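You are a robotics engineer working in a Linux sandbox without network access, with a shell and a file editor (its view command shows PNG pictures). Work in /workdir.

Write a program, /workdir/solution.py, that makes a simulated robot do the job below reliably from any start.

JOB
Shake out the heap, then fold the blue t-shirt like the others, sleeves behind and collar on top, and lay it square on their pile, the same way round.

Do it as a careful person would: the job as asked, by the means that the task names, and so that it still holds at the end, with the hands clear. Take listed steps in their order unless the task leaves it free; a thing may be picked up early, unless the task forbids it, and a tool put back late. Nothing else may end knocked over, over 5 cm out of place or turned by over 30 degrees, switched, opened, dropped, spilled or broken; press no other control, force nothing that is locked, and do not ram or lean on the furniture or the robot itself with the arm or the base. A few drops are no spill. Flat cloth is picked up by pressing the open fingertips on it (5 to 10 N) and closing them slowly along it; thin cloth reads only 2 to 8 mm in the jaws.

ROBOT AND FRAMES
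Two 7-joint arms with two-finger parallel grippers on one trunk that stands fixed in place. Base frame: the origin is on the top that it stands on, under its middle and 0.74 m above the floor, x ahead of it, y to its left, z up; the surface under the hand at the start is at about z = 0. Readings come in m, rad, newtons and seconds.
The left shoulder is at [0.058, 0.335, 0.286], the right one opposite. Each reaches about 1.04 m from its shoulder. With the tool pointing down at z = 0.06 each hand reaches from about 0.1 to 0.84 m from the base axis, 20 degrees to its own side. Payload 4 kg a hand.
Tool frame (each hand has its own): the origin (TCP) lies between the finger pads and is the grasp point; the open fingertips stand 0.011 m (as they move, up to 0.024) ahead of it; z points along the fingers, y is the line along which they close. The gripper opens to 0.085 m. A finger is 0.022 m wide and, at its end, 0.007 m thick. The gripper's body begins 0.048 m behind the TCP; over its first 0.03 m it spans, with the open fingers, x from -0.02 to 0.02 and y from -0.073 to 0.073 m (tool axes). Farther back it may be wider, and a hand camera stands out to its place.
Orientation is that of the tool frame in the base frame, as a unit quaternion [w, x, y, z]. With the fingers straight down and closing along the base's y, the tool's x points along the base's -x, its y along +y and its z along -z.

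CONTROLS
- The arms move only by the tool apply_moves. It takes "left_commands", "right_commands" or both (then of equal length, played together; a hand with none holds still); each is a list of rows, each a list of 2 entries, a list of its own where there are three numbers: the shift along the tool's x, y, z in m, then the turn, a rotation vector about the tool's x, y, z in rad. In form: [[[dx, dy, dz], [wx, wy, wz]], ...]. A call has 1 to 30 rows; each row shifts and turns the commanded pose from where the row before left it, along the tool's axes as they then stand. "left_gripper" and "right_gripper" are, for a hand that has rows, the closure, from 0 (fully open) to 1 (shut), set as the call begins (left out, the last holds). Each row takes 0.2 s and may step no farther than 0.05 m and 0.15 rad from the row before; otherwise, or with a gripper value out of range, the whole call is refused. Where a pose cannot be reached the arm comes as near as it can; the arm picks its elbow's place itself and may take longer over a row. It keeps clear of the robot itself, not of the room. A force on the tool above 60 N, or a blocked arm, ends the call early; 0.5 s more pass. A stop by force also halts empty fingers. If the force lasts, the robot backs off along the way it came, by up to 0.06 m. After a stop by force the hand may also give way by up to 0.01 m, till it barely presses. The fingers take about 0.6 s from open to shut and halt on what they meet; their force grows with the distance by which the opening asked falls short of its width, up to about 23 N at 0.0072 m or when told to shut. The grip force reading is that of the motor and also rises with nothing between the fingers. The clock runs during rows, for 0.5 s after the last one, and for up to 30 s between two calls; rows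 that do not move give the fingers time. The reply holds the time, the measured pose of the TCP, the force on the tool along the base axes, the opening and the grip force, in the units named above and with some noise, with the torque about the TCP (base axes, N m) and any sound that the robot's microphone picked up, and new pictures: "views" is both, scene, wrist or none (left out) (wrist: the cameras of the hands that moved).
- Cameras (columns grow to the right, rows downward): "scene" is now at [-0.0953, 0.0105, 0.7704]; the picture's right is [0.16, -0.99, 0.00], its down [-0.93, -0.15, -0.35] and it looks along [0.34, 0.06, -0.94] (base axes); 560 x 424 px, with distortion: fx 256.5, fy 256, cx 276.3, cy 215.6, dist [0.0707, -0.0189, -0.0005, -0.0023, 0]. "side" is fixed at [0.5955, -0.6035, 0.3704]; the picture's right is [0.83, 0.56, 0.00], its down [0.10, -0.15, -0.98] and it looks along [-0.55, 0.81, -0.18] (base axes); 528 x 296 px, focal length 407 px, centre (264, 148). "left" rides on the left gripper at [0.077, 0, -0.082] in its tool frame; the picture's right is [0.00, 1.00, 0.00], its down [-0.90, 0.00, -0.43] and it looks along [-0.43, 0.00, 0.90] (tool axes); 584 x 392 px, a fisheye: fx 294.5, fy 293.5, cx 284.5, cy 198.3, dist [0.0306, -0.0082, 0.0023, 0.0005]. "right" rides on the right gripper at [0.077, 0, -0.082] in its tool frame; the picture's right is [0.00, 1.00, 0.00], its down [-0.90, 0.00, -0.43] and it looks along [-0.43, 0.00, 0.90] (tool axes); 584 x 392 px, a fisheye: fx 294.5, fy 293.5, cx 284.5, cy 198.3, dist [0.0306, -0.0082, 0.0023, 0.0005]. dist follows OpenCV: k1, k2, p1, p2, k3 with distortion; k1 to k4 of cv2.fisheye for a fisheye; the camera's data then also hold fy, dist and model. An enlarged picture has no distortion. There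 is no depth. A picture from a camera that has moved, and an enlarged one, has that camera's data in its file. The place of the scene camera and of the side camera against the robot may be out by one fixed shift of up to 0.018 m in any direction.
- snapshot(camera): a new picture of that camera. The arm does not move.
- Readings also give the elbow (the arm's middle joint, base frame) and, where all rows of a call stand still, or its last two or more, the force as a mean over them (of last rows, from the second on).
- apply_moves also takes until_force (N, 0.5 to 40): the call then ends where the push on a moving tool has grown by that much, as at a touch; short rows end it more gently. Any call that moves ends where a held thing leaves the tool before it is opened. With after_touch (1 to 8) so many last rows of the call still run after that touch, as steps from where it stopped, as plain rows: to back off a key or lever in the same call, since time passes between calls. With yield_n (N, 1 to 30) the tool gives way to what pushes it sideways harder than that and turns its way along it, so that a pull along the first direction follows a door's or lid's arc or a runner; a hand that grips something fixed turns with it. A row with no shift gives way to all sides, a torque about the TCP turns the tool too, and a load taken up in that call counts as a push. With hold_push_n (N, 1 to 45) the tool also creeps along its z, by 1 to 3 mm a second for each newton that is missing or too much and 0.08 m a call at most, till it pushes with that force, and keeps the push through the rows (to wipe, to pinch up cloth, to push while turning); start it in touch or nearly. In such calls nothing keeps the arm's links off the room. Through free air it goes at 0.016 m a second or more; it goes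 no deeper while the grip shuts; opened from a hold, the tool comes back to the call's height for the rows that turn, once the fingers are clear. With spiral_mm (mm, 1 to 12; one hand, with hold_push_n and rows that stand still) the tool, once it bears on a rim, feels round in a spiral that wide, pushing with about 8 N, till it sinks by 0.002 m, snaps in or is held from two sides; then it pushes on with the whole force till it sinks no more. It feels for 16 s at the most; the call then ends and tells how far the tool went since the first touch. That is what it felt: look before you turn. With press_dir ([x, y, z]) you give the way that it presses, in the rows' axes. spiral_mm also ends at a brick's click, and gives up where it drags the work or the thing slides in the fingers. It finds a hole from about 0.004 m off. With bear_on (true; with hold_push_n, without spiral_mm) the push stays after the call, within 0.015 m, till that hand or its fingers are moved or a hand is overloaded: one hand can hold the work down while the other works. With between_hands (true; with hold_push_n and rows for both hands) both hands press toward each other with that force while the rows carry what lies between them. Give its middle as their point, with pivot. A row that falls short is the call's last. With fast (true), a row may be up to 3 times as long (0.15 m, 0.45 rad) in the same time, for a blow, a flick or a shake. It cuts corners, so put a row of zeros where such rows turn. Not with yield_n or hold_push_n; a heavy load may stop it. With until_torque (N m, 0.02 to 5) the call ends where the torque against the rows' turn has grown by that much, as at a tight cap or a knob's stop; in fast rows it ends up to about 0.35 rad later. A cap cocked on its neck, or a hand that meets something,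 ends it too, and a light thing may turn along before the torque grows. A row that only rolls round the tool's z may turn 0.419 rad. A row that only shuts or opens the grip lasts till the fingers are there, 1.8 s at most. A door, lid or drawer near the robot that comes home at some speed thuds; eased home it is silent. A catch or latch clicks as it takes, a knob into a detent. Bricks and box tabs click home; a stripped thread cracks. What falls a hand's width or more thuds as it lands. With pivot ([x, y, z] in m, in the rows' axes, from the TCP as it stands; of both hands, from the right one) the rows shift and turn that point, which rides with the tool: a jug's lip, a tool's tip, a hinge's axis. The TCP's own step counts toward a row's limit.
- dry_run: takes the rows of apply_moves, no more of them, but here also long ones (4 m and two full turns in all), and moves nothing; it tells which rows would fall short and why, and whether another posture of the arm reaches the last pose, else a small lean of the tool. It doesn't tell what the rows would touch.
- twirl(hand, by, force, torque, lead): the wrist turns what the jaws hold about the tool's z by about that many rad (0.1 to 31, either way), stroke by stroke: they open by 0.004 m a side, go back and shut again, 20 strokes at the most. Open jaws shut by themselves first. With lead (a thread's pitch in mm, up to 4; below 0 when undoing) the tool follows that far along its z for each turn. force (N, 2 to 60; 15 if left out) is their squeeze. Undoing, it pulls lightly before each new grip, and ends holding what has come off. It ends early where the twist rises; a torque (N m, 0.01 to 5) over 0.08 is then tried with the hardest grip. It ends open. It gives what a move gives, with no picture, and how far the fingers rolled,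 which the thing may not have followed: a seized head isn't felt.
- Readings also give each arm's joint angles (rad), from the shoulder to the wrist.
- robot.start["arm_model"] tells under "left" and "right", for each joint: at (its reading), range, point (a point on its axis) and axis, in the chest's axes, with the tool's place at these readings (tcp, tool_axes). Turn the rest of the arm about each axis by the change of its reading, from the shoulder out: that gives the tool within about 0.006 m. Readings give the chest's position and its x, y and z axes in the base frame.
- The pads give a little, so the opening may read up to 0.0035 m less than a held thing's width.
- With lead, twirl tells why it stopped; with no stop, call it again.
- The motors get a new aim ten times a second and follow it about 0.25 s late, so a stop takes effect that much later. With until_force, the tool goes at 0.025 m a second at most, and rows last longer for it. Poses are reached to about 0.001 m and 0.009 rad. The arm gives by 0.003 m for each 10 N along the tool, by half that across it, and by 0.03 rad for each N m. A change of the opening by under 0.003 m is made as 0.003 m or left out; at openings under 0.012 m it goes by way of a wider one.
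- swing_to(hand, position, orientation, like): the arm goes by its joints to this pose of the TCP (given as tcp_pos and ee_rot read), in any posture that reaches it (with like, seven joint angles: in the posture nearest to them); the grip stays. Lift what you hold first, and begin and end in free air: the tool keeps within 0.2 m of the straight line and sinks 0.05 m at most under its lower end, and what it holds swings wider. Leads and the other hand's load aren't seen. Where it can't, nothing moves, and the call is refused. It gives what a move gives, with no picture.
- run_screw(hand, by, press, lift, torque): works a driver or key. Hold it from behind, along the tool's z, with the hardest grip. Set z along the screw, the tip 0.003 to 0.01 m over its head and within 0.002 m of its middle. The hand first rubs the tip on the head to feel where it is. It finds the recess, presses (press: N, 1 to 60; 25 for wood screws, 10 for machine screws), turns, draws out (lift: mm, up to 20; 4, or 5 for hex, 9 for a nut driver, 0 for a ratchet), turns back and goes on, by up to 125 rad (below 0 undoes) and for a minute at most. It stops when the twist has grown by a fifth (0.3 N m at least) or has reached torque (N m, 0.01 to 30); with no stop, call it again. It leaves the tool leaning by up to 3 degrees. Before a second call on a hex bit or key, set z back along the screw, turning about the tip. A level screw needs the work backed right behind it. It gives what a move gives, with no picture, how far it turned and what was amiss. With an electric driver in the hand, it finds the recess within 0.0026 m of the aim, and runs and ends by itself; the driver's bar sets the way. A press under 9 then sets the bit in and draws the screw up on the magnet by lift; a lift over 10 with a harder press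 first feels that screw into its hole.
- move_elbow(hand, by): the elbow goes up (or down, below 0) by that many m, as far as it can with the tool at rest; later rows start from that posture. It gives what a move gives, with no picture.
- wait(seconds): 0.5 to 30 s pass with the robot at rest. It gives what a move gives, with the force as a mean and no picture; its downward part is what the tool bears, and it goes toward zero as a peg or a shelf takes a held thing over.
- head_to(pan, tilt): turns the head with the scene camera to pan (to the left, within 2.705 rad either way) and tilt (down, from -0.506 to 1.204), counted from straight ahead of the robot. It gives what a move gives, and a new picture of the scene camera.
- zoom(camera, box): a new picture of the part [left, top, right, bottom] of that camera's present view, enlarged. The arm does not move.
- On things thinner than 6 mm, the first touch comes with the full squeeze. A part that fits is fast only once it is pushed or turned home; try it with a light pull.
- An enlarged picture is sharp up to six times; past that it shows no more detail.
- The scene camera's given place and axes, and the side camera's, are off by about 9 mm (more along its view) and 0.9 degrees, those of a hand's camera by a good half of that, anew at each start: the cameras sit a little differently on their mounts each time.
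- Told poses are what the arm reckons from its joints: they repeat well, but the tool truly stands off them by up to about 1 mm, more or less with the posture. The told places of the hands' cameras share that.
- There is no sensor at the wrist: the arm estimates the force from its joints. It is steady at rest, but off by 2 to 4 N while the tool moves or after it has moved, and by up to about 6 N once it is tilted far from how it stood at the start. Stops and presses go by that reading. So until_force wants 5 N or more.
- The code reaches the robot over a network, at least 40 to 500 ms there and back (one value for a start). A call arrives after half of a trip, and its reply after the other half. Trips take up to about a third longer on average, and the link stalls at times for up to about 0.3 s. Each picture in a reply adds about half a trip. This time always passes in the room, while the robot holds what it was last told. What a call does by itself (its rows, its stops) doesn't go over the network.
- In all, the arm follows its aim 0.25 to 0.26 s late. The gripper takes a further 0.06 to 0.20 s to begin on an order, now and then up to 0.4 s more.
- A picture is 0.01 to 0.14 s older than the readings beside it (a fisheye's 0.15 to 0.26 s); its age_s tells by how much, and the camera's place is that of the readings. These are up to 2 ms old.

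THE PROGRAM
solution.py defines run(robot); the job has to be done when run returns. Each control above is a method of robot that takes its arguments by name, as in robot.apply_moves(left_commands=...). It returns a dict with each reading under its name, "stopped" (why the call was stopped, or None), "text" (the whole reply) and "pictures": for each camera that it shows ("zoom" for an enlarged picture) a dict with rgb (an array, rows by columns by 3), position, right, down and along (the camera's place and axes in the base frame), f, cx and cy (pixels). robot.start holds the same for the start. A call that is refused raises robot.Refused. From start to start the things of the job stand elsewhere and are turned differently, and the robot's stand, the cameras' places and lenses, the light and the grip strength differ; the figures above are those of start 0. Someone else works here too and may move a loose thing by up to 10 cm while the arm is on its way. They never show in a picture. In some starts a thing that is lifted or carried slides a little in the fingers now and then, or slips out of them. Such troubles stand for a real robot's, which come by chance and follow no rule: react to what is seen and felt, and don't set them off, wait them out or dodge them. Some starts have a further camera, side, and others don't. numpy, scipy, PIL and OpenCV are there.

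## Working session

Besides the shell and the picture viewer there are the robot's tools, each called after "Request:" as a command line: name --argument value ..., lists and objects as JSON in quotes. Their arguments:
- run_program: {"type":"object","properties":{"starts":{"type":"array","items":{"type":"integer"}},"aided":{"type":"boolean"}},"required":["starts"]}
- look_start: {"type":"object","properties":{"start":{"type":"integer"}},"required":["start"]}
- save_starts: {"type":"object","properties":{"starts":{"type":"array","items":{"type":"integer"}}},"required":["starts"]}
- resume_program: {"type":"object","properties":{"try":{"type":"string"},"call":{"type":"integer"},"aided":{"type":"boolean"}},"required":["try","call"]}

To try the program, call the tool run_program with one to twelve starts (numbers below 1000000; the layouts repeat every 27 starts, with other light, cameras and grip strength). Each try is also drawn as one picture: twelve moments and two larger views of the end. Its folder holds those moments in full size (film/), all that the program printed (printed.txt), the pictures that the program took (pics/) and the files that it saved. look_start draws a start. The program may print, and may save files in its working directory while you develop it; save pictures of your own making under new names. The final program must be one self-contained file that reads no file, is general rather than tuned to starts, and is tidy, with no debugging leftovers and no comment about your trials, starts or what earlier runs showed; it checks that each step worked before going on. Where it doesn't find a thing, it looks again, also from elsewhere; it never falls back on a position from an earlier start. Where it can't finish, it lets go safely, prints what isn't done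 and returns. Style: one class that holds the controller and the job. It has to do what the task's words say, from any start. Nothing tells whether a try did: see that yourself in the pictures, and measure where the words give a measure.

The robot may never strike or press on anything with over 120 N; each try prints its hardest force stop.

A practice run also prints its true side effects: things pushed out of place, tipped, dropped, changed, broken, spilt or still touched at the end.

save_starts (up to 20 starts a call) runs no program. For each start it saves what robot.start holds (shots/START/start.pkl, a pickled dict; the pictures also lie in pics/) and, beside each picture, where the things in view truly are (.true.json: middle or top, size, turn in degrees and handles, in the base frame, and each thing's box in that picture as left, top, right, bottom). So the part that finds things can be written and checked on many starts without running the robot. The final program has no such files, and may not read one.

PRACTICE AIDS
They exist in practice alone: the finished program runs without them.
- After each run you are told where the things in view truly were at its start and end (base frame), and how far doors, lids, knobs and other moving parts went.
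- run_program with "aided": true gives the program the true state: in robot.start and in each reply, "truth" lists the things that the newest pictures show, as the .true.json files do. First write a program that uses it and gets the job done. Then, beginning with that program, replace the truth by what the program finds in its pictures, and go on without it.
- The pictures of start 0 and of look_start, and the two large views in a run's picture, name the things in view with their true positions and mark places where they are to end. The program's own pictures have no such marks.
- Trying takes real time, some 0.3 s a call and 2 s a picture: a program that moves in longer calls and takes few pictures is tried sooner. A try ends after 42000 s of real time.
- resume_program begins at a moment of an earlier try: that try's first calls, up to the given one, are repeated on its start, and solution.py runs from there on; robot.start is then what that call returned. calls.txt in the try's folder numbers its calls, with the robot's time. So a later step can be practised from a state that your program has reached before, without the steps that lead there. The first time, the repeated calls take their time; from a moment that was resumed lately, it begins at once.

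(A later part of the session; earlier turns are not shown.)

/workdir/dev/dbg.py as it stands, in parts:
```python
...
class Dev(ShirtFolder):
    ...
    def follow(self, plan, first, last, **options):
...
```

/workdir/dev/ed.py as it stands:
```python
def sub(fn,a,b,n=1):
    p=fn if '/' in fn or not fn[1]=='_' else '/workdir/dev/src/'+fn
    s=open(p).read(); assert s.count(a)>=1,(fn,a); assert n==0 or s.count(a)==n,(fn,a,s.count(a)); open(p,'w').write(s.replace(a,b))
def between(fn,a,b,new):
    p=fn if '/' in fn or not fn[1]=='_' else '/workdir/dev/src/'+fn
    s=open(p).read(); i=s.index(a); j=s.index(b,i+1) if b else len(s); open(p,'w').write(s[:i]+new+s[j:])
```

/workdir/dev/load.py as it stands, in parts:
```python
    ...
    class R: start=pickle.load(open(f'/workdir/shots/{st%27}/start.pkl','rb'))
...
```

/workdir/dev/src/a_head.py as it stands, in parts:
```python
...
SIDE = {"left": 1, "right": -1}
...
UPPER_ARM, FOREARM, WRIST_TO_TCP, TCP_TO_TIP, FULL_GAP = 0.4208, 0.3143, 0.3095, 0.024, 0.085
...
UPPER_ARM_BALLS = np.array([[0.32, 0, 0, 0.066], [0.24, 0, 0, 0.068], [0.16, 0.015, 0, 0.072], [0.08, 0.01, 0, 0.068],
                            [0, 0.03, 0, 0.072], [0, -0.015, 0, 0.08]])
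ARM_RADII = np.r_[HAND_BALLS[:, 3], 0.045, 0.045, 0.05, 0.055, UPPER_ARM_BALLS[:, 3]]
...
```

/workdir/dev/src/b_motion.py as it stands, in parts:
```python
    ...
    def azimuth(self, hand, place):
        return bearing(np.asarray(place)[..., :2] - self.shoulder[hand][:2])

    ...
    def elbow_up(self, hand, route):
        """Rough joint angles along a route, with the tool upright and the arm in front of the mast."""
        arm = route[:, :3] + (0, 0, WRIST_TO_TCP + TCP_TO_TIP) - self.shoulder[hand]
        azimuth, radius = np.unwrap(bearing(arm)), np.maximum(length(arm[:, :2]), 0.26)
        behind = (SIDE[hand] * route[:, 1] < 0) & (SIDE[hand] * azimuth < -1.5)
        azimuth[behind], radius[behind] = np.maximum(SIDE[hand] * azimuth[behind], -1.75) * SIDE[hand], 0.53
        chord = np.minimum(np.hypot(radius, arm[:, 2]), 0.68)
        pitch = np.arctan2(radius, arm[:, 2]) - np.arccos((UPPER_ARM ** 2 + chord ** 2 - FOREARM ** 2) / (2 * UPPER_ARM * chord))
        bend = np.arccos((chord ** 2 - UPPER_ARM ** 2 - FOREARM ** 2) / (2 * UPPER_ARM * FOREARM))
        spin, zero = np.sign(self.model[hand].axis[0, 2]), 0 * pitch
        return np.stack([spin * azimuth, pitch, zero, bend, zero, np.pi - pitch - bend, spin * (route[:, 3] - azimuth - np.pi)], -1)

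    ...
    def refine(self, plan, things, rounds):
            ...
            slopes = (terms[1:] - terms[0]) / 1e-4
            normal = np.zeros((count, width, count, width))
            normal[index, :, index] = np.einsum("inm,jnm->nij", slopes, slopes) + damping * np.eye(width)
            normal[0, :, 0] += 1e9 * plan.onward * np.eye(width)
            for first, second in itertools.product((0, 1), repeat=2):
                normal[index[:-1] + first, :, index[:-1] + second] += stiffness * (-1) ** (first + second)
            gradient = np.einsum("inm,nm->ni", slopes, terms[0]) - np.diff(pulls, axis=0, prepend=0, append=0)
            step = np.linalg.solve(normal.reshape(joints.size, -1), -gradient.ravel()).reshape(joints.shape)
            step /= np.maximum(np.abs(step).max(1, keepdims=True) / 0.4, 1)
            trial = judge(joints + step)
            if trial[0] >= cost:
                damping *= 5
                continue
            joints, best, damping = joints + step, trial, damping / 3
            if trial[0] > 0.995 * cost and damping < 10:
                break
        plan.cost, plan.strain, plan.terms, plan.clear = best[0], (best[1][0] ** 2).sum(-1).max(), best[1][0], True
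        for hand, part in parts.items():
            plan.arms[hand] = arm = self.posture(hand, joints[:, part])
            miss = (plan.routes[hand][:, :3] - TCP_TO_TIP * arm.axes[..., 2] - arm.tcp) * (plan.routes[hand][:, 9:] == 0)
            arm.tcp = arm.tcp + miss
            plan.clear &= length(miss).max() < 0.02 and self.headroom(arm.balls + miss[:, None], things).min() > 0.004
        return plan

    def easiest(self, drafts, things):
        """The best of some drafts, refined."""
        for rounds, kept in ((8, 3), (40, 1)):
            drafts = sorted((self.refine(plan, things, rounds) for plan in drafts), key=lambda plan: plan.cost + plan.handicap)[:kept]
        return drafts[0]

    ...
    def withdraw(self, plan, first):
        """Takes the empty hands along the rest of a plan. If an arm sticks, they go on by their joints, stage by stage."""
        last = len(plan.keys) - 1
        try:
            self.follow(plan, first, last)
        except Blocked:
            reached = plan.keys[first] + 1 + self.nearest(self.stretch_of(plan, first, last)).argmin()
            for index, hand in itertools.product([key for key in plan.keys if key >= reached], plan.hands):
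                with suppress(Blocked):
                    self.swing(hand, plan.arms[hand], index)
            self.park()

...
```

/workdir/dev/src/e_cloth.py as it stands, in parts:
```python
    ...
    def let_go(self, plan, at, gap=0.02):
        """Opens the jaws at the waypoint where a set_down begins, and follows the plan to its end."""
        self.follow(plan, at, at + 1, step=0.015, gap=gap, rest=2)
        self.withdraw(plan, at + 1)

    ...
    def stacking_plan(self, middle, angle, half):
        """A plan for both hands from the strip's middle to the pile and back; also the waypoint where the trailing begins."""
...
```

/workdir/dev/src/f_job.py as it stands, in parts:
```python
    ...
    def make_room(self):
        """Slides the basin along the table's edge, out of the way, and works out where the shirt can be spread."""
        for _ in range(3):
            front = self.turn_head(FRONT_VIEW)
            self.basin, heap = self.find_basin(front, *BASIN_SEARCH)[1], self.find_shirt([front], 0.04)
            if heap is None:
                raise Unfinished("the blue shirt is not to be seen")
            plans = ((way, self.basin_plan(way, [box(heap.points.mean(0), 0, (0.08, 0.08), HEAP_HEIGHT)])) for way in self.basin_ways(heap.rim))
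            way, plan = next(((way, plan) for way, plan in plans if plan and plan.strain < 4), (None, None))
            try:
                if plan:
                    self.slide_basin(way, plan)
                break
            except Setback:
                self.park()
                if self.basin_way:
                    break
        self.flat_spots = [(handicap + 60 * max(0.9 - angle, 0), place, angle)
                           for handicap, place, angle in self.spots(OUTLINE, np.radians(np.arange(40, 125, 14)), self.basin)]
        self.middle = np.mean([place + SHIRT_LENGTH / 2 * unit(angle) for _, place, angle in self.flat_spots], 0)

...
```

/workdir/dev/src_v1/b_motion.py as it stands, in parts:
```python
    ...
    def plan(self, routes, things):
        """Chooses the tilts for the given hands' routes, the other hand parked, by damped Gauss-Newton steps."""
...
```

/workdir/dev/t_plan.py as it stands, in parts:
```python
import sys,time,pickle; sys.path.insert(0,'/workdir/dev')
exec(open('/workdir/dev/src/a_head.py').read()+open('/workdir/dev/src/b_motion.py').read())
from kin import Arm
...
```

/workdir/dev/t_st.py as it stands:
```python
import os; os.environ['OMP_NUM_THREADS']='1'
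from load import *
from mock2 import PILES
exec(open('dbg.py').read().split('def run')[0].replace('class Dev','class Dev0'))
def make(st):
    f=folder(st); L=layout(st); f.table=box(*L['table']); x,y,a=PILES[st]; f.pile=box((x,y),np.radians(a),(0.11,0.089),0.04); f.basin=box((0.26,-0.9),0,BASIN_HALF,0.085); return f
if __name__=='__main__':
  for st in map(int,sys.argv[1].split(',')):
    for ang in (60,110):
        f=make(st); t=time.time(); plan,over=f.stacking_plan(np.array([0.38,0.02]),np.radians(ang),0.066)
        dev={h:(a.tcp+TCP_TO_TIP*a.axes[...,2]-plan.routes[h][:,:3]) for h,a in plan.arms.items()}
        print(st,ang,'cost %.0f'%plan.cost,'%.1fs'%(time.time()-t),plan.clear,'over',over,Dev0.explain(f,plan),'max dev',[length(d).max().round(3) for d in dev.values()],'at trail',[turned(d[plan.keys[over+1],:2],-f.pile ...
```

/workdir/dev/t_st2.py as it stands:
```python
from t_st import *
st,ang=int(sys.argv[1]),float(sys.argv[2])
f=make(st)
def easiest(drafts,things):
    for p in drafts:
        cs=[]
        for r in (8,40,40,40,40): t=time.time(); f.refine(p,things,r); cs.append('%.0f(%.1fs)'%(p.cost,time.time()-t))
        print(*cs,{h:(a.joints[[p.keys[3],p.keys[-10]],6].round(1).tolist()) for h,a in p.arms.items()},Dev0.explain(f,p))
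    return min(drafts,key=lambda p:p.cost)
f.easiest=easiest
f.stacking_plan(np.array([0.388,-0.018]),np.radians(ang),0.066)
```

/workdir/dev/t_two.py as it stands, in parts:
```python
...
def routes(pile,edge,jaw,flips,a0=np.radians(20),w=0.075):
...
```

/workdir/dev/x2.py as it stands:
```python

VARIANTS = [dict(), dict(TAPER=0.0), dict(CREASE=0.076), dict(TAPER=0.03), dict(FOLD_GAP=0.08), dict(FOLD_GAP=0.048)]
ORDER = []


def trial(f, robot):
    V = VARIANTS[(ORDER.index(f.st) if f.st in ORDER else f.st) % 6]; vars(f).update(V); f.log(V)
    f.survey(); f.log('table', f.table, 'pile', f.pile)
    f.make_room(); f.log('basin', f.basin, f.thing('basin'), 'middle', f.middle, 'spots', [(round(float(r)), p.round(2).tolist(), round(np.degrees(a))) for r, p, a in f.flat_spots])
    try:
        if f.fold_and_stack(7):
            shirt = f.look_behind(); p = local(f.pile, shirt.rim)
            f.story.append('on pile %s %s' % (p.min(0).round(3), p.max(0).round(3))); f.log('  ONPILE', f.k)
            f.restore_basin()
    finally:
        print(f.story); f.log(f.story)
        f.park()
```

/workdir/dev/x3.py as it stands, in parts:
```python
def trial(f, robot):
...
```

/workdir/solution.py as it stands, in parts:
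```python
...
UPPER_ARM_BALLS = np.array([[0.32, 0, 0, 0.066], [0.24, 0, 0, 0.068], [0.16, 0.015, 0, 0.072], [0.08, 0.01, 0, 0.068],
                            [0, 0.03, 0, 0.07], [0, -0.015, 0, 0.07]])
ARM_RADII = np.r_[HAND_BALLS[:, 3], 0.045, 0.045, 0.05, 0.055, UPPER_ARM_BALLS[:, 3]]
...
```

```bash
cd /workdir/dev; cp src/b_motion.py /tmp/b_old.py; python3 - <<'E'
from ed import *
sub('b_motion.py','''            if trial[0] >= cost:
                damping *= 5
                continue
            joints, best, damping = joints + step, trial, damping / 3
            if trial[0] > 0.995 * cost and damping < 10:
                break
''','''            steps = np.diff(joints + step, axis=0)
            gain = cost - (trial[1][0] ** 2).sum() - np.einsum("ni,nij,nj", steps, stiffness, steps)
            if gain > 0:
                joints, best = joints + step, trial
            damping *= 1 / 3 if gain > 0 else 5
            if 0 < gain < 0.003 * cost and damping < 10 or damping > 1e6:
                break
''')
E
python3 t_st2.py 0 40; echo; python3 t_st2.py 0 110; echo;  python3 t_st2.py 4 90
```

```text
528(0.3s) 127(0.8s) 127(0.2s) 127(0.2s) 127(0.2s) {'left': [0.4, -2.2], 'right': [-1.2, -2.9]} {'llean': '15@17', 'rpos': '4@12', 'rlean': '37@17', 'ryaw': '15@16', 'rroll': '6@11', 'smooth': 36}
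795(0.3s) 196(1.5s) 196(0.3s) 196(0.2s) 196(0.2s) {'left': [0.2, -2.2], 'right': [1.1, -0.1]} {'llean': '16@2', 'lyaw': '11@4', 'rpos': '8@12', 'rlean': '46@17', 'ryaw': '32@3', 'arms': '6@3', 'smooth': 61}

462(0.3s) 136(1.0s) 136(0.2s) 136(0.2s) 136(0.2s) {'left': [1.9, 0.8], 'right': [-0.5, -2.9]} {'llean': '12@18', 'rpos': '15@12', 'rlean': '32@18', 'ryaw': '17@17', 'rroll': '5@11', 'arms': '4@12', 'smooth': 34}
401(0.3s) 123(1.3s) 75(1.0s) 68(0.9s) 67(0.1s) {'left': [1.9, 0.7], 'right': [2.2, -0.5]} {'llean': '7@25', 'rlean': '21@18', 'smooth': 27}
615(0.3s) 142(1.0s) 142(0.2s) 142(0.2s) 142(0.2s) {'left': [-1.3, -2.3], 'right': [-0.5, -2.9]} {'llean': '13@18', 'rpos': '15@12', 'rlean': '34@18', 'ryaw': '16@17', 'rroll': '5@11', 'arms': '4@12', 'smooth': 36}
1021(0.3s) 134(1.4s) 134(1.3s) 131(1.0s) 130(1.1s) {'left': [-2.1, -2.3], 'right': [2.6, -0.0]} {'llean': '21@2', 'lroll': '4@11', 'rlean': '45@18', 'ryaw': '11@12', 'smooth': 34}

566(0.3s) 314(1.4s) 313(0.9s) 309(0.7s) 309(0.3s) {'left': [2.3, 0.7], 'right': [-0.7, -2.8]} {'lpos': '27@12', 'llean': '7@18', 'lroll': '4@25', 'rpos': '126@12', 'rlean': '39@18', 'rroll': '5@13', 'arms': '20@12', 'smooth': 42}
1097(0.3s) 239(1.1s) 239(0.2s) 239(0.2s) 239(0.3s) {'left': [2.0, 0.7], 'right': [2.4, 0.2]} {'lpos': '13@13', 'llean': '11@17', 'lroll': '4@25', 'rpos': '71@13', 'rlean': '33@18', 'ryaw': '8@12', 'arms': '20@13', 'smooth': 51}
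1251(0.3s) 307(1.4s) 307(0.2s) 307(0.3s) 307(0.2s) {'left': [-0.9, -2.4], 'right': [-0.6, -2.8]} {'lpos': '29@12', 'llean': '9@18', 'rpos': '118@12', 'rlean': '42@18', 'rroll': '5@13', 'rbody': '4@13', 'arms': '17@12', 'smooth': 42}
1907(0.3s) 278(0.8s) 278(0.2s) 278(0.2s) 278(0.2s) {'left': [-0.8, -2.3], 'right': [2.5, 0.0]} {'lpos': '12@13', 'llean': '12@4', 'lyaw': '30@2', 'rpos': '59@13', 'rlean': '45@17', 'ryaw': '12@14', 'arms': '20@13', 'smooth': 59}
```

```bash
cd /workdir/dev; python3 - <<'E'
from ed import *
sub('b_motion.py','for rounds, kept in ((8, 3), (40, 1)):','for rounds, kept in ((8, 4), (40, 2), (80, 1)):')
sub('f_job.py','''        self.flat_spots = [(handicap + 60 * max(0.9 - angle, 0), place, angle)
''','''        least = max(1.55 - self.pile.angle, 0.85)
        self.flat_spots = [(handicap + 100 * max(least - angle, 0), place, angle)
''')
sub('e_cloth.py','''        self.follow(plan, at, at + 1, step=0.015, gap=gap, rest=2)
''','''        with suppress(Blocked):
            self.follow(plan, at, at + 1, step=0.015, gap=gap, rest=2)
''')
between('x2.py','VARIANTS','\n\ndef trial','''TUCKS, FOLDS = [dict(), dict(TAPER=0.0), dict(TAPER=0.03), dict(CREASE=0.076)], [dict(), dict(FOLD_GAP=0.08), dict(FOLD_GAP=0.048)]
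ORDER = [135, 136, 138, 140, 142, 143, 147, 148, 151, 154, 157, 160]
''')
sub('x2.py','V = VARIANTS[(ORDER.index(f.st) if f.st in ORDER else f.st) % 6];','i = ORDER.index(f.st) if f.st in ORDER else f.st; V = {**TUCKS[i % 4], **FOLDS[i % 3]};')
E
./build.sh dbg.py x2.py; cat all2.sh; time ./all2.sh 2>&1 | cut -c1-220 | tail -70
```

```text
#!/bin/bash
export OMP_NUM_THREADS=1 OPENBLAS_NUM_THREADS=1
one(){ for st in "$@"; do out=$(python3 mock2.py $st | grep -E "ERR|^\[" | sed -E 's/[0-9.]+\/[0-9]+\/[0-9.]+\/[0-9]+ //g; s/on pile [^,]*,//' | tr -d "',"); echo "$st $(grep 'PLAN cost' /tmp/mock$st.txt | grep -v close_ups | awk '{printf "%s:%s%s ",substr($8,1,3),$3,($12=="clear"?"":"!")}') short $(grep -c SHORT /tmp/mock$st.txt) miss $(grep -c MISS /tmp/mock$st.txt) $(grep LAID /tmp/mock$st.txt | sed -n 2p) $out"; done; }
A=($@); [ $# = 0 ] && A=(0 1 2 3 4 5 6 7 8 9 10 11 12 13 14 15 16 17 18 19 20 21 22 24 25); n=$(( (${#A[@]}+1)/2 ))
one ${A[@]:0:$n} > /tmp/o1 & one ${A[@]:$n} > /tmp/o2; wait; cat /tmp/o1 /tmp/o2
0 bas:7 han:26 lay:22 han:6 lay:20 tuc:19 tuc:14 sta:76 bas:7  short 0 miss 0   LAID 0.50 -0.11 124 [ends hem tuck tuck stack [0.432 0.162] on pile [-0.112 -0.108] [0.097 0.065]]
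1 bas:7 han:15 lay:14 han:10 lay:25 tuc:21 tuc:12 sta:59 bas:7  short 0 miss 0   LAID 0.32 -0.18 68 [ends hem tuck tuck stack [0.432 0.162] on pile [-0.125 -0.101] [0.085 0.071]]
2 bas:7 han:21 lay:23 han:6 lay:18 tuc:19 tuc:14 sta:59 bas:7  short 0 miss 0   LAID 0.50 -0.11 124 [ends hem tuck tuck stack [0.432 0.162] on pile [-0.124 -0.102] [0.086 0.07 ]]
3 bas:5 han:20 lay:22 han:10 lay:25 tuc:19 tuc:11 sta:58 bas:5  short 0 miss 0   LAID 0.40 -0.32 110 [ends hem tuck tuck stack [0.432 0.156] on pile [-0.115 -0.089] [0.095 0.081]]
4 bas:6 han:14 lay:21 han:6 lay:21 tuc:17 tuc:14 sta:174 bas:7  short 0 miss 0   LAID 0.52 -0.14 124 [ends hem tuck tuck stack [0.432 0.162] on pile [-0.117 -0.107] [0.093 0.063]]
5 bas:6 han:16 lay:18 han:10 lay:31 tuc:19 tuc:11 sta:69 bas:5  short 0 miss 0   LAID 0.43 -0.28 110 [ends hem tuck tuck stack [0.432 0.162] on pile [-0.111 -0.096] [0.099 0.076]]
6 bas:5 han:37 lay:30 han:11 lay:25 tuc:14 tuc:10 sta:87 bas:5  short 0 miss 0   LAID 0.45 -0.34 124 [ends hem tuck tuck stack [0.432 0.162] on pile [-0.107 -0.094] [0.103 0.078]]
7 bas:5 han:22 lay:18 han:10 lay:26 tuc:19 tuc:11 sta:65 bas:4  short 0 miss 0   LAID 0.40 -0.32 110 [ends hem tuck tuck stack [0.432 0.156] on pile [-0.112 -0.089] [0.098 0.08 ]]
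8 bas:7 han:15 lay:23 han:6 lay:21 tuc:17 tuc:14 sta:129 bas:7  short 0 miss 0   LAID 0.52 -0.14 124 [ends hem tuck tuck stack [0.432 0.162] on pile [-0.13  -0.096] [0.081 0.076]]
9 bas:5 han:16 lay:18 han:10 lay:23 tuc:19 tuc:11 sta:60 bas:5  short 0 miss 0   LAID 0.43 -0.28 110 [ends hem tuck tuck stack [0.432 0.162] on pile [-0.112 -0.083] [0.098 0.087]]
10 bas:6 han:15 lay:22 han:6 lay:20 tuc:17 tuc:14 sta:195 bas:6  short 0 miss 3   LAID 0.52 -0.14 124 [ends hem tuck tuck stack [0.432 0.162] on pile [-0.124 -0.1  ] [0.084 0.072]]
11 bas:6 han:17 lay:16 han:10 lay:36 tuc:24 tuc:13 sta:94 bas:6  short 0 miss 0   LAID 0.42 -0.20 110 [ends hem tuck tuck stack [0.432 0.156] on pile [-0.106 -0.104] [0.104 0.068]]
12 bas:6 han:14 lay:22 han:6 lay:18 tuc:16 tuc:13 sta:218 bas:7  short 0 miss 3   LAID 0.54 -0.16 124 [ends hem tuck tuck stack [0.432 0.162] on pile [-0.126 -0.099] [0.082 0.073]]
13 bas:6 han:20 lay:18 han:10 lay:28 tuc:19 tuc:10 sta:79 bas:6  short 0 miss 0   LAID 0.40 -0.32 110 [ends hem tuck tuck stack [0.432 0.162] on pile [-0.107 -0.098] [0.103 0.072]]
14 bas:6 han:15 lay:22 han:6 lay:21 tuc:17 tuc:14 sta:65 bas:7  short 0 miss 0   LAID 0.52 -0.14 124 [ends hem tuck tuck stack [0.432 0.162] on pile [-0.127 -0.088] [0.083 0.084]]
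15 bas:6 han:16 lay:18 han:10 lay:25 tuc:25 tuc:13 sta:56 bas:6  short 0 miss 0   LAID 0.25 -0.18 68 [ends hem tuck tuck stack [0.432 0.156] on pile [-0.125 -0.099] [0.086 0.073]]
16 bas:5 han:17 lay:24 han:7 lay:20 tuc:16 tuc:12 sta:60 bas:6  short 0 miss 0   LAID 0.47 -0.22 124 [ends hem tuck tuck stack [0.432 0.162] on pile [-0.115 -0.093] [0.094 0.077]]
17 bas:5 han:15 lay:17 han:10 lay:23 tuc:19 tuc:11 sta:59 bas:5  short 0 miss 0   LAID 0.43 -0.28 110 [ends hem tuck tuck stack [0.432 0.162] on pile [-0.115 -0.087] [0.095 0.083]]
18 bas:5 han:16 lay:24 han:7 lay:20 tuc:16 tuc:12 sta:60 bas:5  short 0 miss 0   LAID 0.47 -0.22 124 [ends hem tuck tuck stack [0.432 0.162] on pile [-0.115 -0.091] [0.094 0.08 ]]
19 bas:8 han:16 lay:16 han:10 lay:25 tuc:16 tuc:13 sta:84 bas:8  short 0 miss 0   LAID 0.30 -0.13 54 [ends hem tuck tuck stack [0.432 0.156] on pile [-0.109 -0.085] [0.102 0.086]]
20 bas:7 han:26 lay:23 han:6 lay:19 tuc:19 tuc:14 sta:65 bas:7  short 0 miss 0   LAID 0.50 -0.11 124 [ends hem tuck tuck stack [0.432 0.162] on pile [-0.124 -0.096] [0.087 0.074]]
21 bas:7 han:14 lay:16 han:10 lay:25 tuc:21 tuc:12 sta:247 bas:7  short 0 miss 0   LAID 0.32 -0.18 68 [ends hem tuck tuck stack [0.432 0.162] on pile [-0.131 -0.09 ] [0.081 0.081]]
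22 bas:6 han:16 lay:24 han:6 lay:22 tuc:19 tuc:13 sta:69 bas:7  short 0 miss 0   LAID 0.49 -0.16 124 [ends hem tuck tuck stack [0.432 0.162] on pile [-0.115 -0.101] [0.096 0.072]]
24 bas:5 han:13 lay:24 han:7 lay:20 tuc:16 tuc:12 sta:69 bas:4  short 0 miss 0   LAID 0.47 -0.22 124 [ends hem tuck tuck stack [0.432 0.162] on pile [-0.113 -0.09 ] [0.096 0.081]]
25 bas:6 han:16 lay:18 han:10 lay:27 tuc:26 tuc:13 sta:64 bas:6  short 0 miss 0   LAID 0.25 -0.18 68 [ends hem tuck tuck stack [0.432 0.162] on pile [-0.126 -0.09 ] [0.084 0.08 ]]
real	3m8.182s
user	5m40.949s
sys	0m5.670s
```

```bash
cd /workdir/dev; for s in 8 10 12 21; do grep -E "stacking_plan|MISS" /tmp/mock$s.txt | cut -c1-330; done; python3 t_st2.py 12 124; python3 t_st2.py 21 68
```

```text
  PLAN cost 129 strain 38.9 handicap 0 stacking_plan of 4 6.7s clear {'llean': '9@17', 'rpos': '19@14', 'rlean': '19@18', 'ryaw': '7@14', 'rroll': '4@1', 'arms': '9@14', 'smooth': 46}
  PLAN cost 195 strain 35.1 handicap 0 stacking_plan of 4 5.4s clear {'lpos': '9@11', 'llean': '9@18', 'lroll': '4@13', 'rpos': '35@13', 'rlean': '26@18', 'ryaw': '9@13', 'arms': '14@12', 'smooth': 67}
  MISS 0.000 drift 0.84 {'left': [2.8, 0.5, -0.6, 2.2, 0.1, 0.5, -2.7], 'right': [1.7, 0.8, -0.2, 1.5, -0.2, 0.3, -2.3]}
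  MISS 0.000 drift 0.80 {'left': [2.7, 0.5, -0.6, 2.3, 0.1, 0.4, -2.6], 'right': [1.7, 0.8, -0.2, 1.5, -0.2, 0.3, -2.3]}
  MISS 0.000 drift 0.74 {'left': [0.3, 0.2, 1.0, 1.9, -0.1, 1.1, -1.0], 'right': [-0.3, 0.2, 0.4, 1.9, -0.0, 1.2, -0.7]}
  PLAN cost 218 strain 30.6 handicap 0 stacking_plan of 4 7.1s clear {'lpos': '16@11', 'llean': '5@18', 'lroll': '4@12', 'rpos': '48@11', 'rlean': '26@18', 'ryaw': '8@13', 'arms': '10@13', 'smooth': 79}
  MISS 0.000 drift 1.70 {'left': [2.7, 0.6, -0.6, 2.2, 0.1, 0.7, -2.6], 'right': [1.7, 0.8, -0.1, 1.6, -0.3, 0.1, -2.2]}
  MISS 0.000 drift 1.74 {'left': [2.6, 0.6, -0.7, 2.1, 0.1, 0.7, -2.5], 'right': [1.7, 0.8, -0.1, 1.7, -0.3, 0.2, -2.2]}
  MISS 0.000 drift 3.09 {'left': [0.4, 0.3, 1.1, 1.9, 0.1, 1.2, -1.1], 'right': [-0.2, 0.2, 0.6, 1.8, -0.1, 1.2, -0.7]}
  PLAN cost 247 strain 71.9 handicap 0 stacking_plan of 2 3.7s clear {'lpos': '9@11', 'llean': '8@9', 'lroll': '4@1', 'rpos': '58@11', 'rlean': '22@10', 'ryaw': '19@10', 'rsteep': '22@10', 'arms': '22@11', 'smooth': 57}
2621(0.3s) 255(1.3s) 224(1.0s) 224(0.2s) 224(0.2s) {'left': [1.6, 0.4], 'right': [-0.3, -2.3]} {'lpos': '18@11', 'llean': '5@17', 'rpos': '56@13', 'rlean': '24@18', 'ryaw': '6@14', 'arms': '12@13', 'smooth': 78}
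1726(0.3s) 767(0.6s) 712(0.5s) 712(0.2s) 712(0.2s) {'left': [1.4, 0.4], 'right': [2.9, 0.6]} {'lpos': '88@12', 'llean': '9@17', 'rpos': '344@12', 'rlean': '23@18', 'ryaw': '13@13', 'rroll': '4@2', 'rsteep': '5@13', 'rbody': '7@14', 'arms': '82@12', 'smooth': 49}
2512(0.3s) 241(1.3s) 228(1.0s) 228(0.2s) 228(0.2s) {'left': [-1.6, -2.7], 'right': [-0.3, -2.0]} {'lpos': '21@11', 'llean': '5@4', 'lroll': '4@12', 'rpos': '59@13', 'rlean': '28@18', 'ryaw': '13@14', 'arms': '10@13', 'smooth': 65}
2345(0.3s) 359(1.3s) 349(0.8s) 349(0.2s) 349(0.2s) {'left': [-1.8, -2.9], 'right': [2.3, 0.8]} {'lpos': '20@13', 'llean': '14@4', 'lyaw': '36@2', 'lroll': '4@13', 'rpos': '67@14', 'rlean': '28@18', 'ryaw': '50@3', 'rroll': '4@1', 'arms': '37@13', 'smooth': 59}
3333(0.3s) 256(1.2s) 220(1.1s) 199(0.9s) 199(0.2s) {'left': [2.8, -0.1], 'right': [-1.0, -2.5]} {'llean': '7@4', 'lroll': '4@1', 'rpos': '22@13', 'rlean': '19@11', 'ryaw': '47@11', 'rroll': '4@11', 'rsteep': '10@11', 'rbody': '6@13', 'arms': '3@11', 'smooth': 63}
1885(0.2s) 762(0.7s) 94(0.7s) 93(0.6s) 93(0.2s) {'left': [2.8, 0.3], 'right': [2.4, 1.1]} {'llean': '8@4', 'lroll': '4@1', 'rpos': '6@13', 'rlean': '15@13', 'ryaw': '4@12', 'smooth': 43}
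```

```bash
cd /workdir/dev; python3 t_st.py 8,10,12,21 | cut -c1-330; sed -i 's/\[0, 0.03, 0, 0.072\], \[0, -0.015, 0, 0.08\]\])/[0, 0.03, 0, 0.07], [0, -0.015, 0, 0.07]])/' src/a_head.py; echo OLD; python3 t_st.py 8,10,12,21 | cut -c1-330; sed -i 's/\[0, 0.03, 0, 0.07\], \[0, -0.015, 0, 0.07\]\])/[0, 0.03, 0, 0.072], [0, -0.015, 0, 0.08]])/' src/a_head.py; grep -h "^PILE" ../runs/013*/printed.txt; grep -h stacking_plan ../runs/013_start{21,23,14}/log.txt | cut -c1-200
```

```text
8 60 cost 64 5.5s True over 9 {'llean': '11@4', 'rlean': '11@16', 'smooth': 32} max dev [np.float64(0.009), np.float64(0.009)] at trail [array([-0.001, -0.001]), array([-0.002, -0.002])]
8 110 cost 58 6.8s True over 10 {'llean': '8@16', 'rlean': '11@17', 'smooth': 28} max dev [np.float64(0.009), np.float64(0.009)] at trail [array([-0.001, -0.   ]), array([-0.002, -0.001])]
10 60 cost 62 5.3s True over 9 {'llean': '9@4', 'lroll': '4@2', 'rlean': '12@16', 'smooth': 30} max dev [np.float64(0.006), np.float64(0.007)] at trail [array([-0.,  0.]), array([-0.002,  0.001])]
10 110 cost 53 7.5s True over 10 {'llean': '6@16', 'rlean': '12@17', 'smooth': 26} max dev [np.float64(0.006), np.float64(0.006)] at trail [array([-0.001,  0.001]), array([-0.002,  0.001])]
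12 60 cost 89 6.5s True over 9 {'llean': '9@4', 'lroll': '4@1', 'rpos': '8@11', 'rlean': '14@16', 'arms': '5@11', 'smooth': 37} max dev [np.float64(0.012), np.float64(0.024)] at trail [array([0.002, 0.011]), array([-0.003,  0.015])]
12 110 cost 233 7.8s True over 10 {'lpos': '22@10', 'llean': '6@4', 'lroll': '4@11', 'rpos': '62@12', 'rlean': '28@17', 'ryaw': '14@13', 'rbody': '4@13', 'arms': '9@12', 'smooth': 64} max dev [np.float64(0.166), np.float64(0.18)] at trail [array([0.019, 0.002]), array([0.039, 0.002])]
21 60 cost 278 3.4s True over 9 {'lpos': '16@9', 'llean': '9@15', 'lroll': '4@2', 'rpos': '61@11', 'rlean': '17@11', 'ryaw': '40@12', 'rroll': '4@11', 'rsteep': '11@11', 'rbody': '12@13', 'arms': '14@11', 'smooth': 73} max dev [np.float64(0.127), np.float64(0.143)] at trail [array([ 0.003, -0.005]), array([ 0.009, -0.01 ])]
21 110 cost 154 5.8s True over 10 {'lpos': '4@10', 'llean': '7@10', 'rpos': '12@10', 'rlean': '24@11', 'ryaw': '32@11', 'rroll': '5@1', 'rsteep': '6@11', 'arms': '3@13', 'smooth': 51} max dev [np.float64(0.07), np.float64(0.081)] at trail [array([-0.007,  0.007]), array([-0.013,  0.015])]
OLD
8 60 cost 70 5.6s True over 9 {'llean': '11@4', 'lroll': '4@2', 'rlean': '16@16', 'smooth': 32} max dev [np.float64(0.009), np.float64(0.009)] at trail [array([-0.001, -0.001]), array([-0.002, -0.001])]
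8 110 cost 97 6.7s True over 10 {'llean': '8@16', 'rpos': '4@11', 'rlean': '19@17', 'rsteep': '8@11', 'smooth': 39} max dev [np.float64(0.013), np.float64(0.028)] at trail [array([-0.013, -0.   ]), array([-0.028, -0.   ])]
10 60 cost 68 5.7s True over 9 {'llean': '9@4', 'lroll': '4@2', 'rlean': '18@16', 'smooth': 31} max dev [np.float64(0.006), np.float64(0.007)] at trail [array([-0.,  0.]), array([-0.001, -0.   ])]
10 110 cost 55 6.2s True over 10 {'llean': '7@23', 'rlean': '12@17', 'smooth': 27} max dev [np.float64(0.006), np.float64(0.007)] at trail [array([-0.001,  0.   ]), array([-0.001, -0.001])]
12 60 cost 67 7.0s True over 9 {'llean': '9@4', 'lroll': '4@2', 'rlean': '11@16', 'smooth': 33} max dev [np.float64(0.006), np.float64(0.011)] at trail [array([0.001, 0.004]), array([-0.001,  0.004])]
12 110 cost 71 6.6s True over 10 {'llean': '7@16', 'rlean': '14@17', 'smooth': 32} max dev [np.float64(0.007), np.float64(0.015)] at trail [array([0.001, 0.005]), array([-0.002,  0.006])]
21 60 cost 95 3.8s True over 9 {'llean': '8@4', 'lroll': '4@2', 'rpos': '9@13', 'rlean': '14@15', 'rbody': '4@13', 'smooth': 42} max dev [np.float64(0.008), np.float64(0.017)] at trail [array([-0.001, -0.   ]), array([-0.002, -0.   ])]
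21 110 cost 86 3.2s True over 10 {'llean': '6@23', 'rpos': '10@14', 'rlean': '13@16', 'rbody': '4@14', 'smooth': 35} max dev [np.float64(0.008), np.float64(0.016)] at trail [array([-0.001,  0.   ]), array([-0.002, -0.001])]
PILE 0 [-0.157  0.424] 14
PILE 11 [-0.228  0.371] 11
PILE 13 [-0.252  0.246] 27
PILE 14 [-0.138  0.417] 78
PILE 19 [-0.211  0.121] 114
PILE 21 [-0.1    0.456] 66
PILE 23 [-0.153  0.409] 74
PILE 26 [-0.178  0.151] 67
PILE 3 [-0.165  0.236] 60
PILE 4 [-0.105  0.444] 16
PILE 6 [-0.251  0.175] 42
PILE 9 [-0.126  0.167] 80
  PLAN cost 87 strain 6.4 handicap 0 stacking_plan of 2 4.4s clear {'llean': '7@17', 'rlean': '14@18', 'rroll': '5@2', 'arms': '11@12', 'smooth': 39}
  PLAN cost 85 strain 4.8 handicap 0 stacking_plan of 2 2.5s clear {'llean': '14@4', 'lroll': '4@2', 'rlean': '13@12', 'smooth': 41}
  PLAN cost 67 strain 3.1 handicap 0 stacking_plan of 4 5.3s clear {'llean': '6@17', 'rlean': '13@18', 'rroll': '4@1', 'smooth': 35}
  PLAN cost 75 strain 3.0 handicap 0 stacking_plan of 4 2.7s clear {'llean': '12@4', 'lroll': '4@2', 'rlean': '13@11', 'smooth': 37}
  PLAN cost 67 strain 2.9 handicap 0 stacking_plan of 2 2.4s clear {'llean': '6@17', 'rlean': '12@13', 'rroll': '4@1', 'smooth': 35}
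  PLAN cost 76 strain 3.2 handicap 0 stacking_plan of 2 1.9s clear {'llean': '12@4', 'lroll': '4@2', 'rlean': '12@11', 'smooth': 38}
```

```bash
cd /workdir/dev; cat > t_bench.py <<'E'
from t_st import *
from multiprocessing import Pool
CASES=[(st,a) for st in (8,10,12,21,0,4,19) for a in (68,96,124)]
def one(c):
    f=make(c[0]); plan,over=f.stacking_plan(np.array([0.39,0.0]),np.radians(c[1]),0.066); return round(plan.cost)
if __name__=='__main__':
    t=time.time(); R=Pool(2).map(one,CASES)
    print(' '.join('%d:%s'%(CASES[i][0],R[i:i+3]) for i in range(0,len(R),3)),'sum',sum(R),'%.0fs'%(time.time()-t))
E
python3 t_bench.py; sed -i 's|keepdims=True) / 0.4, 1)|keepdims=True) / 0.15, 1)|' src/b_motion.py; python3 t_bench.py;  sed -i 's|keepdims=True) / 0.15, 1)|keepdims=True) / 0.4, 1)|' src/b_motion.py; sed -i 's|-1.75) \* SIDE\[hand\], 0.53|-1.85) * SIDE[hand], 0.6|' src/b_motion.py; python3 t_bench.py
```

```text
8:[55, 51, 53] 10:[64, 65, 54] 12:[90, 218, 222] 21:[94, 160, 156] 0:[75, 86, 78] 4:[207, 247, 231] 19:[72, 72, 63] sum 2413 69s
8:[55, 148, 49] 10:[52, 52, 48] 12:[194, 183, 192] 21:[55, 59, 48] 0:[71, 73, 70] 4:[164, 179, 147] 19:[89, 84, 81] sum 2093 75s
8:[58, 53, 219] 10:[58, 56, 52] 12:[325, 303, 317] 21:[67, 65, 61] 0:[73, 73, 69] 4:[230, 204, 237] 19:[114, 122, 114] sum 2870 76s
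```

```bash
cd /workdir/dev; sed -i 's|-1.85) \* SIDE\[hand\], 0.6|-1.75) * SIDE[hand], 0.53|; s|keepdims=True) / 0.4, 1)|keepdims=True) / 0.15, 1)|' src/b_motion.py; cat > t_st3.py <<'E'
from t_st import *
st,ang=int(sys.argv[1]),float(sys.argv[2]); f=make(st)
plan,over=f.stacking_plan(np.array([0.39,0.0]),np.radians(ang),0.066); print(plan.cost,over,plan.keys)
for i in range(plan.keys[over-3],plan.keys[over+7]):
    o=[]
    for h,a in plan.arms.items():
        tip=a.tcp[i]+TCP_TO_TIP*a.axes[i,:,2]; o+=[h[0],plan.routes[h][i,:3].round(2),(tip-plan.routes[h][i,:3]).round(2),np.arcsin(-a.axes[i,:2,2]).round(1),a.joints[i].round(1)]
    print(i,*o)
E
python3 t_st3.py 12 96;  python3 t_st3.py 12 60
```

```text
182.52917079099387 10 [0, 6, 7, 8, 11, 12, 13, 15, 17, 20, 23, 24, 25, 26, 27, 28, 29, 30, 31, 33, 36, 38, 40, 47]
15 l [0.11 0.17 0.28] [-0. -0. -0.] [-0.1 -0. ] [ 2.2 -0.4  0.5  2.1  0.2  1.4  1.8] r [0.23 0.11 0.28] [-0. -0. -0.] [0.  0.1] [ 1.   0.5 -0.2  1.3  0.1  1.5 -1.7]
16 l [0.02 0.18 0.28] [ 0. -0. -0.] [ 0.  -0.1] [ 2.2 -0.3  0.3  2.1  0.1  1.4  1.6] r [0.15 0.12 0.28] [ 0. -0. -0.] [0.1 0.1] [ 1.2  0.5 -0.3  1.3  0.1  1.5 -1.9]
17 l [-0.06  0.19  0.28] [0. 0. 0.] [ 0.  -0.1] [ 2.3 -0.3  0.1  2.1 -0.   1.3  1.4] r [0.06 0.14 0.28] [0. 0. 0.] [0.1 0.1] [ 1.3  0.5 -0.3  1.3  0.1  1.5 -2. ]
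18 l [-0.12  0.24  0.28] [ 0. -0. -0.] [ 0.  -0.1] [ 2.4 -0.2 -0.1  2.1 -0.1  1.3  1.2] r [0.   0.17 0.28] [ 0. -0. -0.] [0.1 0. ] [ 1.5  0.5 -0.3  1.2  0.1  1.5 -2.2]
19 l [-0.17  0.29  0.28] [ 0. -0. -0.] [ 0.1 -0. ] [ 2.5 -0.2 -0.3  2.  -0.1  1.3  1. ] r [-0.06  0.21  0.28] [ 0. -0. -0.] [0.1 0. ] [ 1.6  0.6 -0.3  1.   0.1  1.5 -2.4]
20 l [-0.22  0.34  0.28] [0. 0. 0.] [0.1 0. ] [ 2.6 -0.2 -0.5  2.  -0.1  1.2  0.8] r [-0.12  0.24  0.28] [0. 0. 0.] [ 0.1 -0. ] [ 1.7  0.7 -0.2  0.9  0.1  1.5 -2.5]
21 l [-0.17  0.42  0.28] [-0. -0. -0.] [ 0.2 -0. ] [ 2.7 -0.3 -0.6  2.1 -0.2  1.2  0.7] r [-0.06  0.32  0.28] [-0. -0. -0.] [ 0.  -0.2] [ 1.7  0.8 -0.2  0.7  0.1  1.5 -2.5]
22 l [-0.11  0.5   0.28] [-0.03 -0.03  0.  ] [ 0.3 -0.1] [ 2.8 -0.5 -0.6  2.2 -0.3  1.1  0.7] r [-0.01  0.4   0.28] [-0.04 -0.03  0.01] [-0.1 -0.3] [ 1.8  0.8 -0.1  0.6  0.2  1.4 -2.5]
23 l [-0.06  0.58  0.28] [ 0.02  0.03 -0.  ] [-0.3 -0.4] [ 2.9 -0.2 -0.8  2.1 -0.7  1.3  0.6] r [0.04 0.48 0.28] [0.03 0.04 0.  ] [ 0.6 -0.6] [ 1.2  1.1 -0.6  0.4 -0.2  1.1 -1.7]
24 l [-0.06  0.58  0.24] [ 0.01  0.01 -0.  ] [-0.1 -0.4] [ 2.9 -0.2 -0.8  2.2 -0.6  1.1  0.6] r [0.04 0.48 0.24] [ 0.02  0.03 -0.  ] [ 0.6 -0.6] [ 1.   1.2 -0.8  0.7 -0.2  0.9 -0.9]
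25 l [-0.09  0.55  0.2 ] [-0.01  0.   -0.  ] [-0.1 -0.3] [ 2.8 -0.1 -0.8  2.3 -0.5  0.9  0.7] r [0.01 0.45 0.2 ] [-0.02  0.01 -0.01] [-0.4 -0.8] [ 1.6  1.  -0.6  1.3 -1.4 -1.1 -2.5]
26 l [-0.12  0.52  0.16] [-0.  0. -0.] [-0.1 -0.3] [ 2.8  0.1 -0.8  2.3 -0.4  0.8  0.7] r [-0.02  0.42  0.16] [-0.01  0.   -0.  ] [-0.3 -0.8] [ 1.6  0.9 -0.6  1.5 -1.3 -1.  -2. ]
27 l [-0.15  0.48  0.12] [-0. -0.  0.] [-0.2 -0.3] [ 2.8  0.3 -0.6  2.3 -0.2  0.7  0.7] r [-0.06  0.39  0.12] [-0. -0. -0.] [-0. -1.] [ 1.5  0.9 -0.5  1.8 -0.8 -0.7 -1.6]
28 l [-0.19  0.45  0.08] [0. 0. 0.] [-0.3 -0.3] [ 2.8  0.5 -0.5  2.2 -0.1  0.7  0.7] r [-0.09  0.35  0.08] [0. 0. 0.] [ 0.1 -0.8] [ 1.5  0.9 -0.5  1.8 -0.7 -0.4 -1.5]
29 l [-0.21  0.43  0.06] [ 0.  0. -0.] [-0.3 -0.3] [ 2.8  0.6 -0.5  2.1 -0.1  0.7  0.7] r [-0.11  0.33  0.06] [0. 0. 0.] [ 0.2 -0.7] [ 1.6  0.8 -0.4  1.8 -0.9 -0.2 -1.5]
198.43139443548543 9 [0, 5, 6, 7, 10, 11, 14, 16, 19, 22, 23, 24, 25, 26, 27, 28, 29, 30, 32, 35, 37, 44]
14 l [0.11 0.17 0.28] [ 0. -0. -0.] [-0.  -0.1] [ 2.  -0.3  0.4  2.1  0.2  1.4 -1. ] r [0.23 0.11 0.28] [ 0. -0. -0.] [0.2 0. ] [ 0.7  0.5 -0.6  1.3  0.1  1.5 -1.8]
15 l [0.02 0.18 0.28] [ 0. -0. -0.] [ 0.  -0.1] [ 2.1 -0.3  0.2  2.1  0.   1.4 -1.3] r [0.15 0.12 0.28] [ 0. -0. -0.] [0.2 0. ] [ 0.9  0.5 -0.6  1.3  0.1  1.5 -1.9]
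16 l [-0.06  0.19  0.28] [ 0. -0.  0.] [ 0.  -0.1] [ 2.2 -0.2  0.   2.1 -0.1  1.4 -1.6] r [0.06 0.14 0.28] [ 0. -0. -0.] [0.2 0. ] [ 1.   0.5 -0.6  1.3  0.1  1.4 -2. ]
17 l [-0.12  0.24  0.28] [ 0. -0. -0.] [-0.  -0.1] [ 2.3 -0.2 -0.2  2.  -0.1  1.4 -1.8] r [0.   0.17 0.28] [ 0. -0.  0.] [ 0.2 -0. ] [ 1.2  0.5 -0.6  1.3  0.1  1.4 -2.2]
18 l [-0.17  0.29  0.28] [ 0. -0. -0.] [-0.  -0.1] [ 2.4 -0.2 -0.4  2.  -0.1  1.3 -2.1] r [-0.06  0.21  0.28] [ 0. -0. -0.] [ 0.2 -0.1] [ 1.4  0.6 -0.5  1.2  0.1  1.3 -2.4]
19 l [-0.22  0.34  0.28] [0. 0. 0.] [ 0.1 -0. ] [ 2.5 -0.1 -0.6  2.  -0.1  1.2 -2.3] r [-0.12  0.24  0.28] [ 0.  0. -0.] [ 0.2 -0.1] [ 1.5  0.6 -0.5  1.1  0.1  1.3 -2.6]
20 l [-0.17  0.42  0.28] [-0. -0. -0.] [0. 0.] [ 2.6 -0.2 -0.8  2.  -0.1  1.3 -2.6] r [-0.06  0.32  0.28] [-0. -0. -0.] [ 0.1 -0.2] [ 1.6  0.7 -0.4  0.9  0.2  1.3 -2.6]
21 l [-0.11  0.5   0.28] [-0.04 -0.03  0.  ] [ 0.2 -0. ] [ 2.7 -0.4 -0.8  2.1 -0.2  1.2 -2.6] r [-0.01  0.4   0.28] [-0.04 -0.04  0.01] [ 0.  -0.3] [ 1.6  0.8 -0.3  0.8  0.2  1.3 -2.8]
22 l [-0.06  0.58  0.28] [0.02 0.03 0.  ] [-0.3 -0.4] [ 2.8 -0.1 -0.9  2.1 -0.6  1.3 -2.6] r [0.04 0.48 0.28] [0.02 0.04 0.  ] [ 0.6 -0.6] [ 1.2  1.1 -0.7  0.5 -0.1  1.1 -1.9]
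23 l [-0.06  0.58  0.24] [0.01 0.01 0.  ] [-0.2 -0.3] [ 2.8 -0.2 -1.   2.2 -0.6  1.1 -2.7] r [0.04 0.48 0.24] [ 0.02  0.03 -0.  ] [ 0.6 -0.6] [ 1.   1.2 -0.9  0.7 -0.   0.8 -1. ]
24 l [-0.09  0.55  0.2 ] [-0.01  0.    0.  ] [-0.2 -0.3] [ 2.7  0.  -1.   2.2 -0.4  0.9 -2.7] r [0.01 0.45 0.2 ] [-0.03  0.   -0.01] [-0.4 -0.9] [ 1.6  0.9 -0.6  1.4 -1.3 -1.  -2.6]
25 l [-0.12  0.52  0.16] [-0. -0. -0.] [-0.2 -0.2] [ 2.8  0.2 -0.9  2.2 -0.2  0.8 -2.7] r [-0.02  0.42  0.16] [-0.01  0.   -0.  ] [-0.3 -0.9] [ 1.6  0.9 -0.5  1.6 -1.3 -0.9 -2.4]
26 l [-0.15  0.48  0.12] [-0. -0.  0.] [-0.2 -0.2] [ 2.8  0.4 -0.8  2.2 -0.   0.8 -2.7] r [-0.06  0.39  0.12] [-0. -0.  0.] [ 0. -1.] [ 1.6  0.8 -0.4  1.8 -0.7 -0.6 -1.8]
27 l [-0.19  0.45  0.08] [ 0.  0. -0.] [-0.3 -0.3] [ 2.7  0.6 -0.7  2.2  0.   0.7 -2.6] r [-0.09  0.35  0.08] [0. 0. 0.] [ 0.2 -0.8] [ 1.5  0.8 -0.4  1.8 -0.6 -0.3 -1.7]
28 l [-0.21  0.43  0.06] [0. 0. 0.] [-0.3 -0.3] [ 2.7  0.6 -0.7  2.1  0.1  0.7 -2.6] r [-0.11  0.33  0.06] [ 0.  0. -0.] [ 0.2 -0.6] [ 1.7  0.8 -0.2  1.7 -0.7 -0.1 -1.7]
```

```bash
cd /workdir/dev; python3 - <<'E'
from ed import *
sub('b_motion.py','np.maximum(SIDE[hand] * azimuth[behind], -1.75) * SIDE[hand], 0.53','-1.75 * SIDE[hand], 0.53')
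sub('b_motion.py','SIDE[hand] * azimuth < -1.5)','SIDE[hand] * azimuth < -1.48)')
E
python3 t_bench.py; sed -i 's|keepdims=True) / 0.15, 1)|keepdims=True) / 0.25, 1)|' src/b_motion.py; python3 t_bench.py;  sed -i 's|keepdims=True) / 0.25, 1)|keepdims=True) / 0.1, 1)|' src/b_motion.py; python3 t_bench.py
```

```text
8:[56, 54, 52] 10:[56, 54, 51] 12:[62, 59, 53] 21:[55, 54, 51] 0:[71, 71, 66] 4:[170, 129, 162] 19:[87, 84, 80] sum 1577 65s
8:[57, 54, 52] 10:[58, 61, 52] 12:[74, 64, 77] 21:[60, 55, 52] 0:[74, 72, 69] 4:[92, 95, 84] 19:[69, 86, 64] sum 1421 65s
8:[57, 54, 51] 10:[56, 53, 51] 12:[54, 51, 152] 21:[54, 55, 51] 0:[66, 134, 133] 4:[69, 174, 67] 19:[87, 87, 85] sum 1641 77s
```

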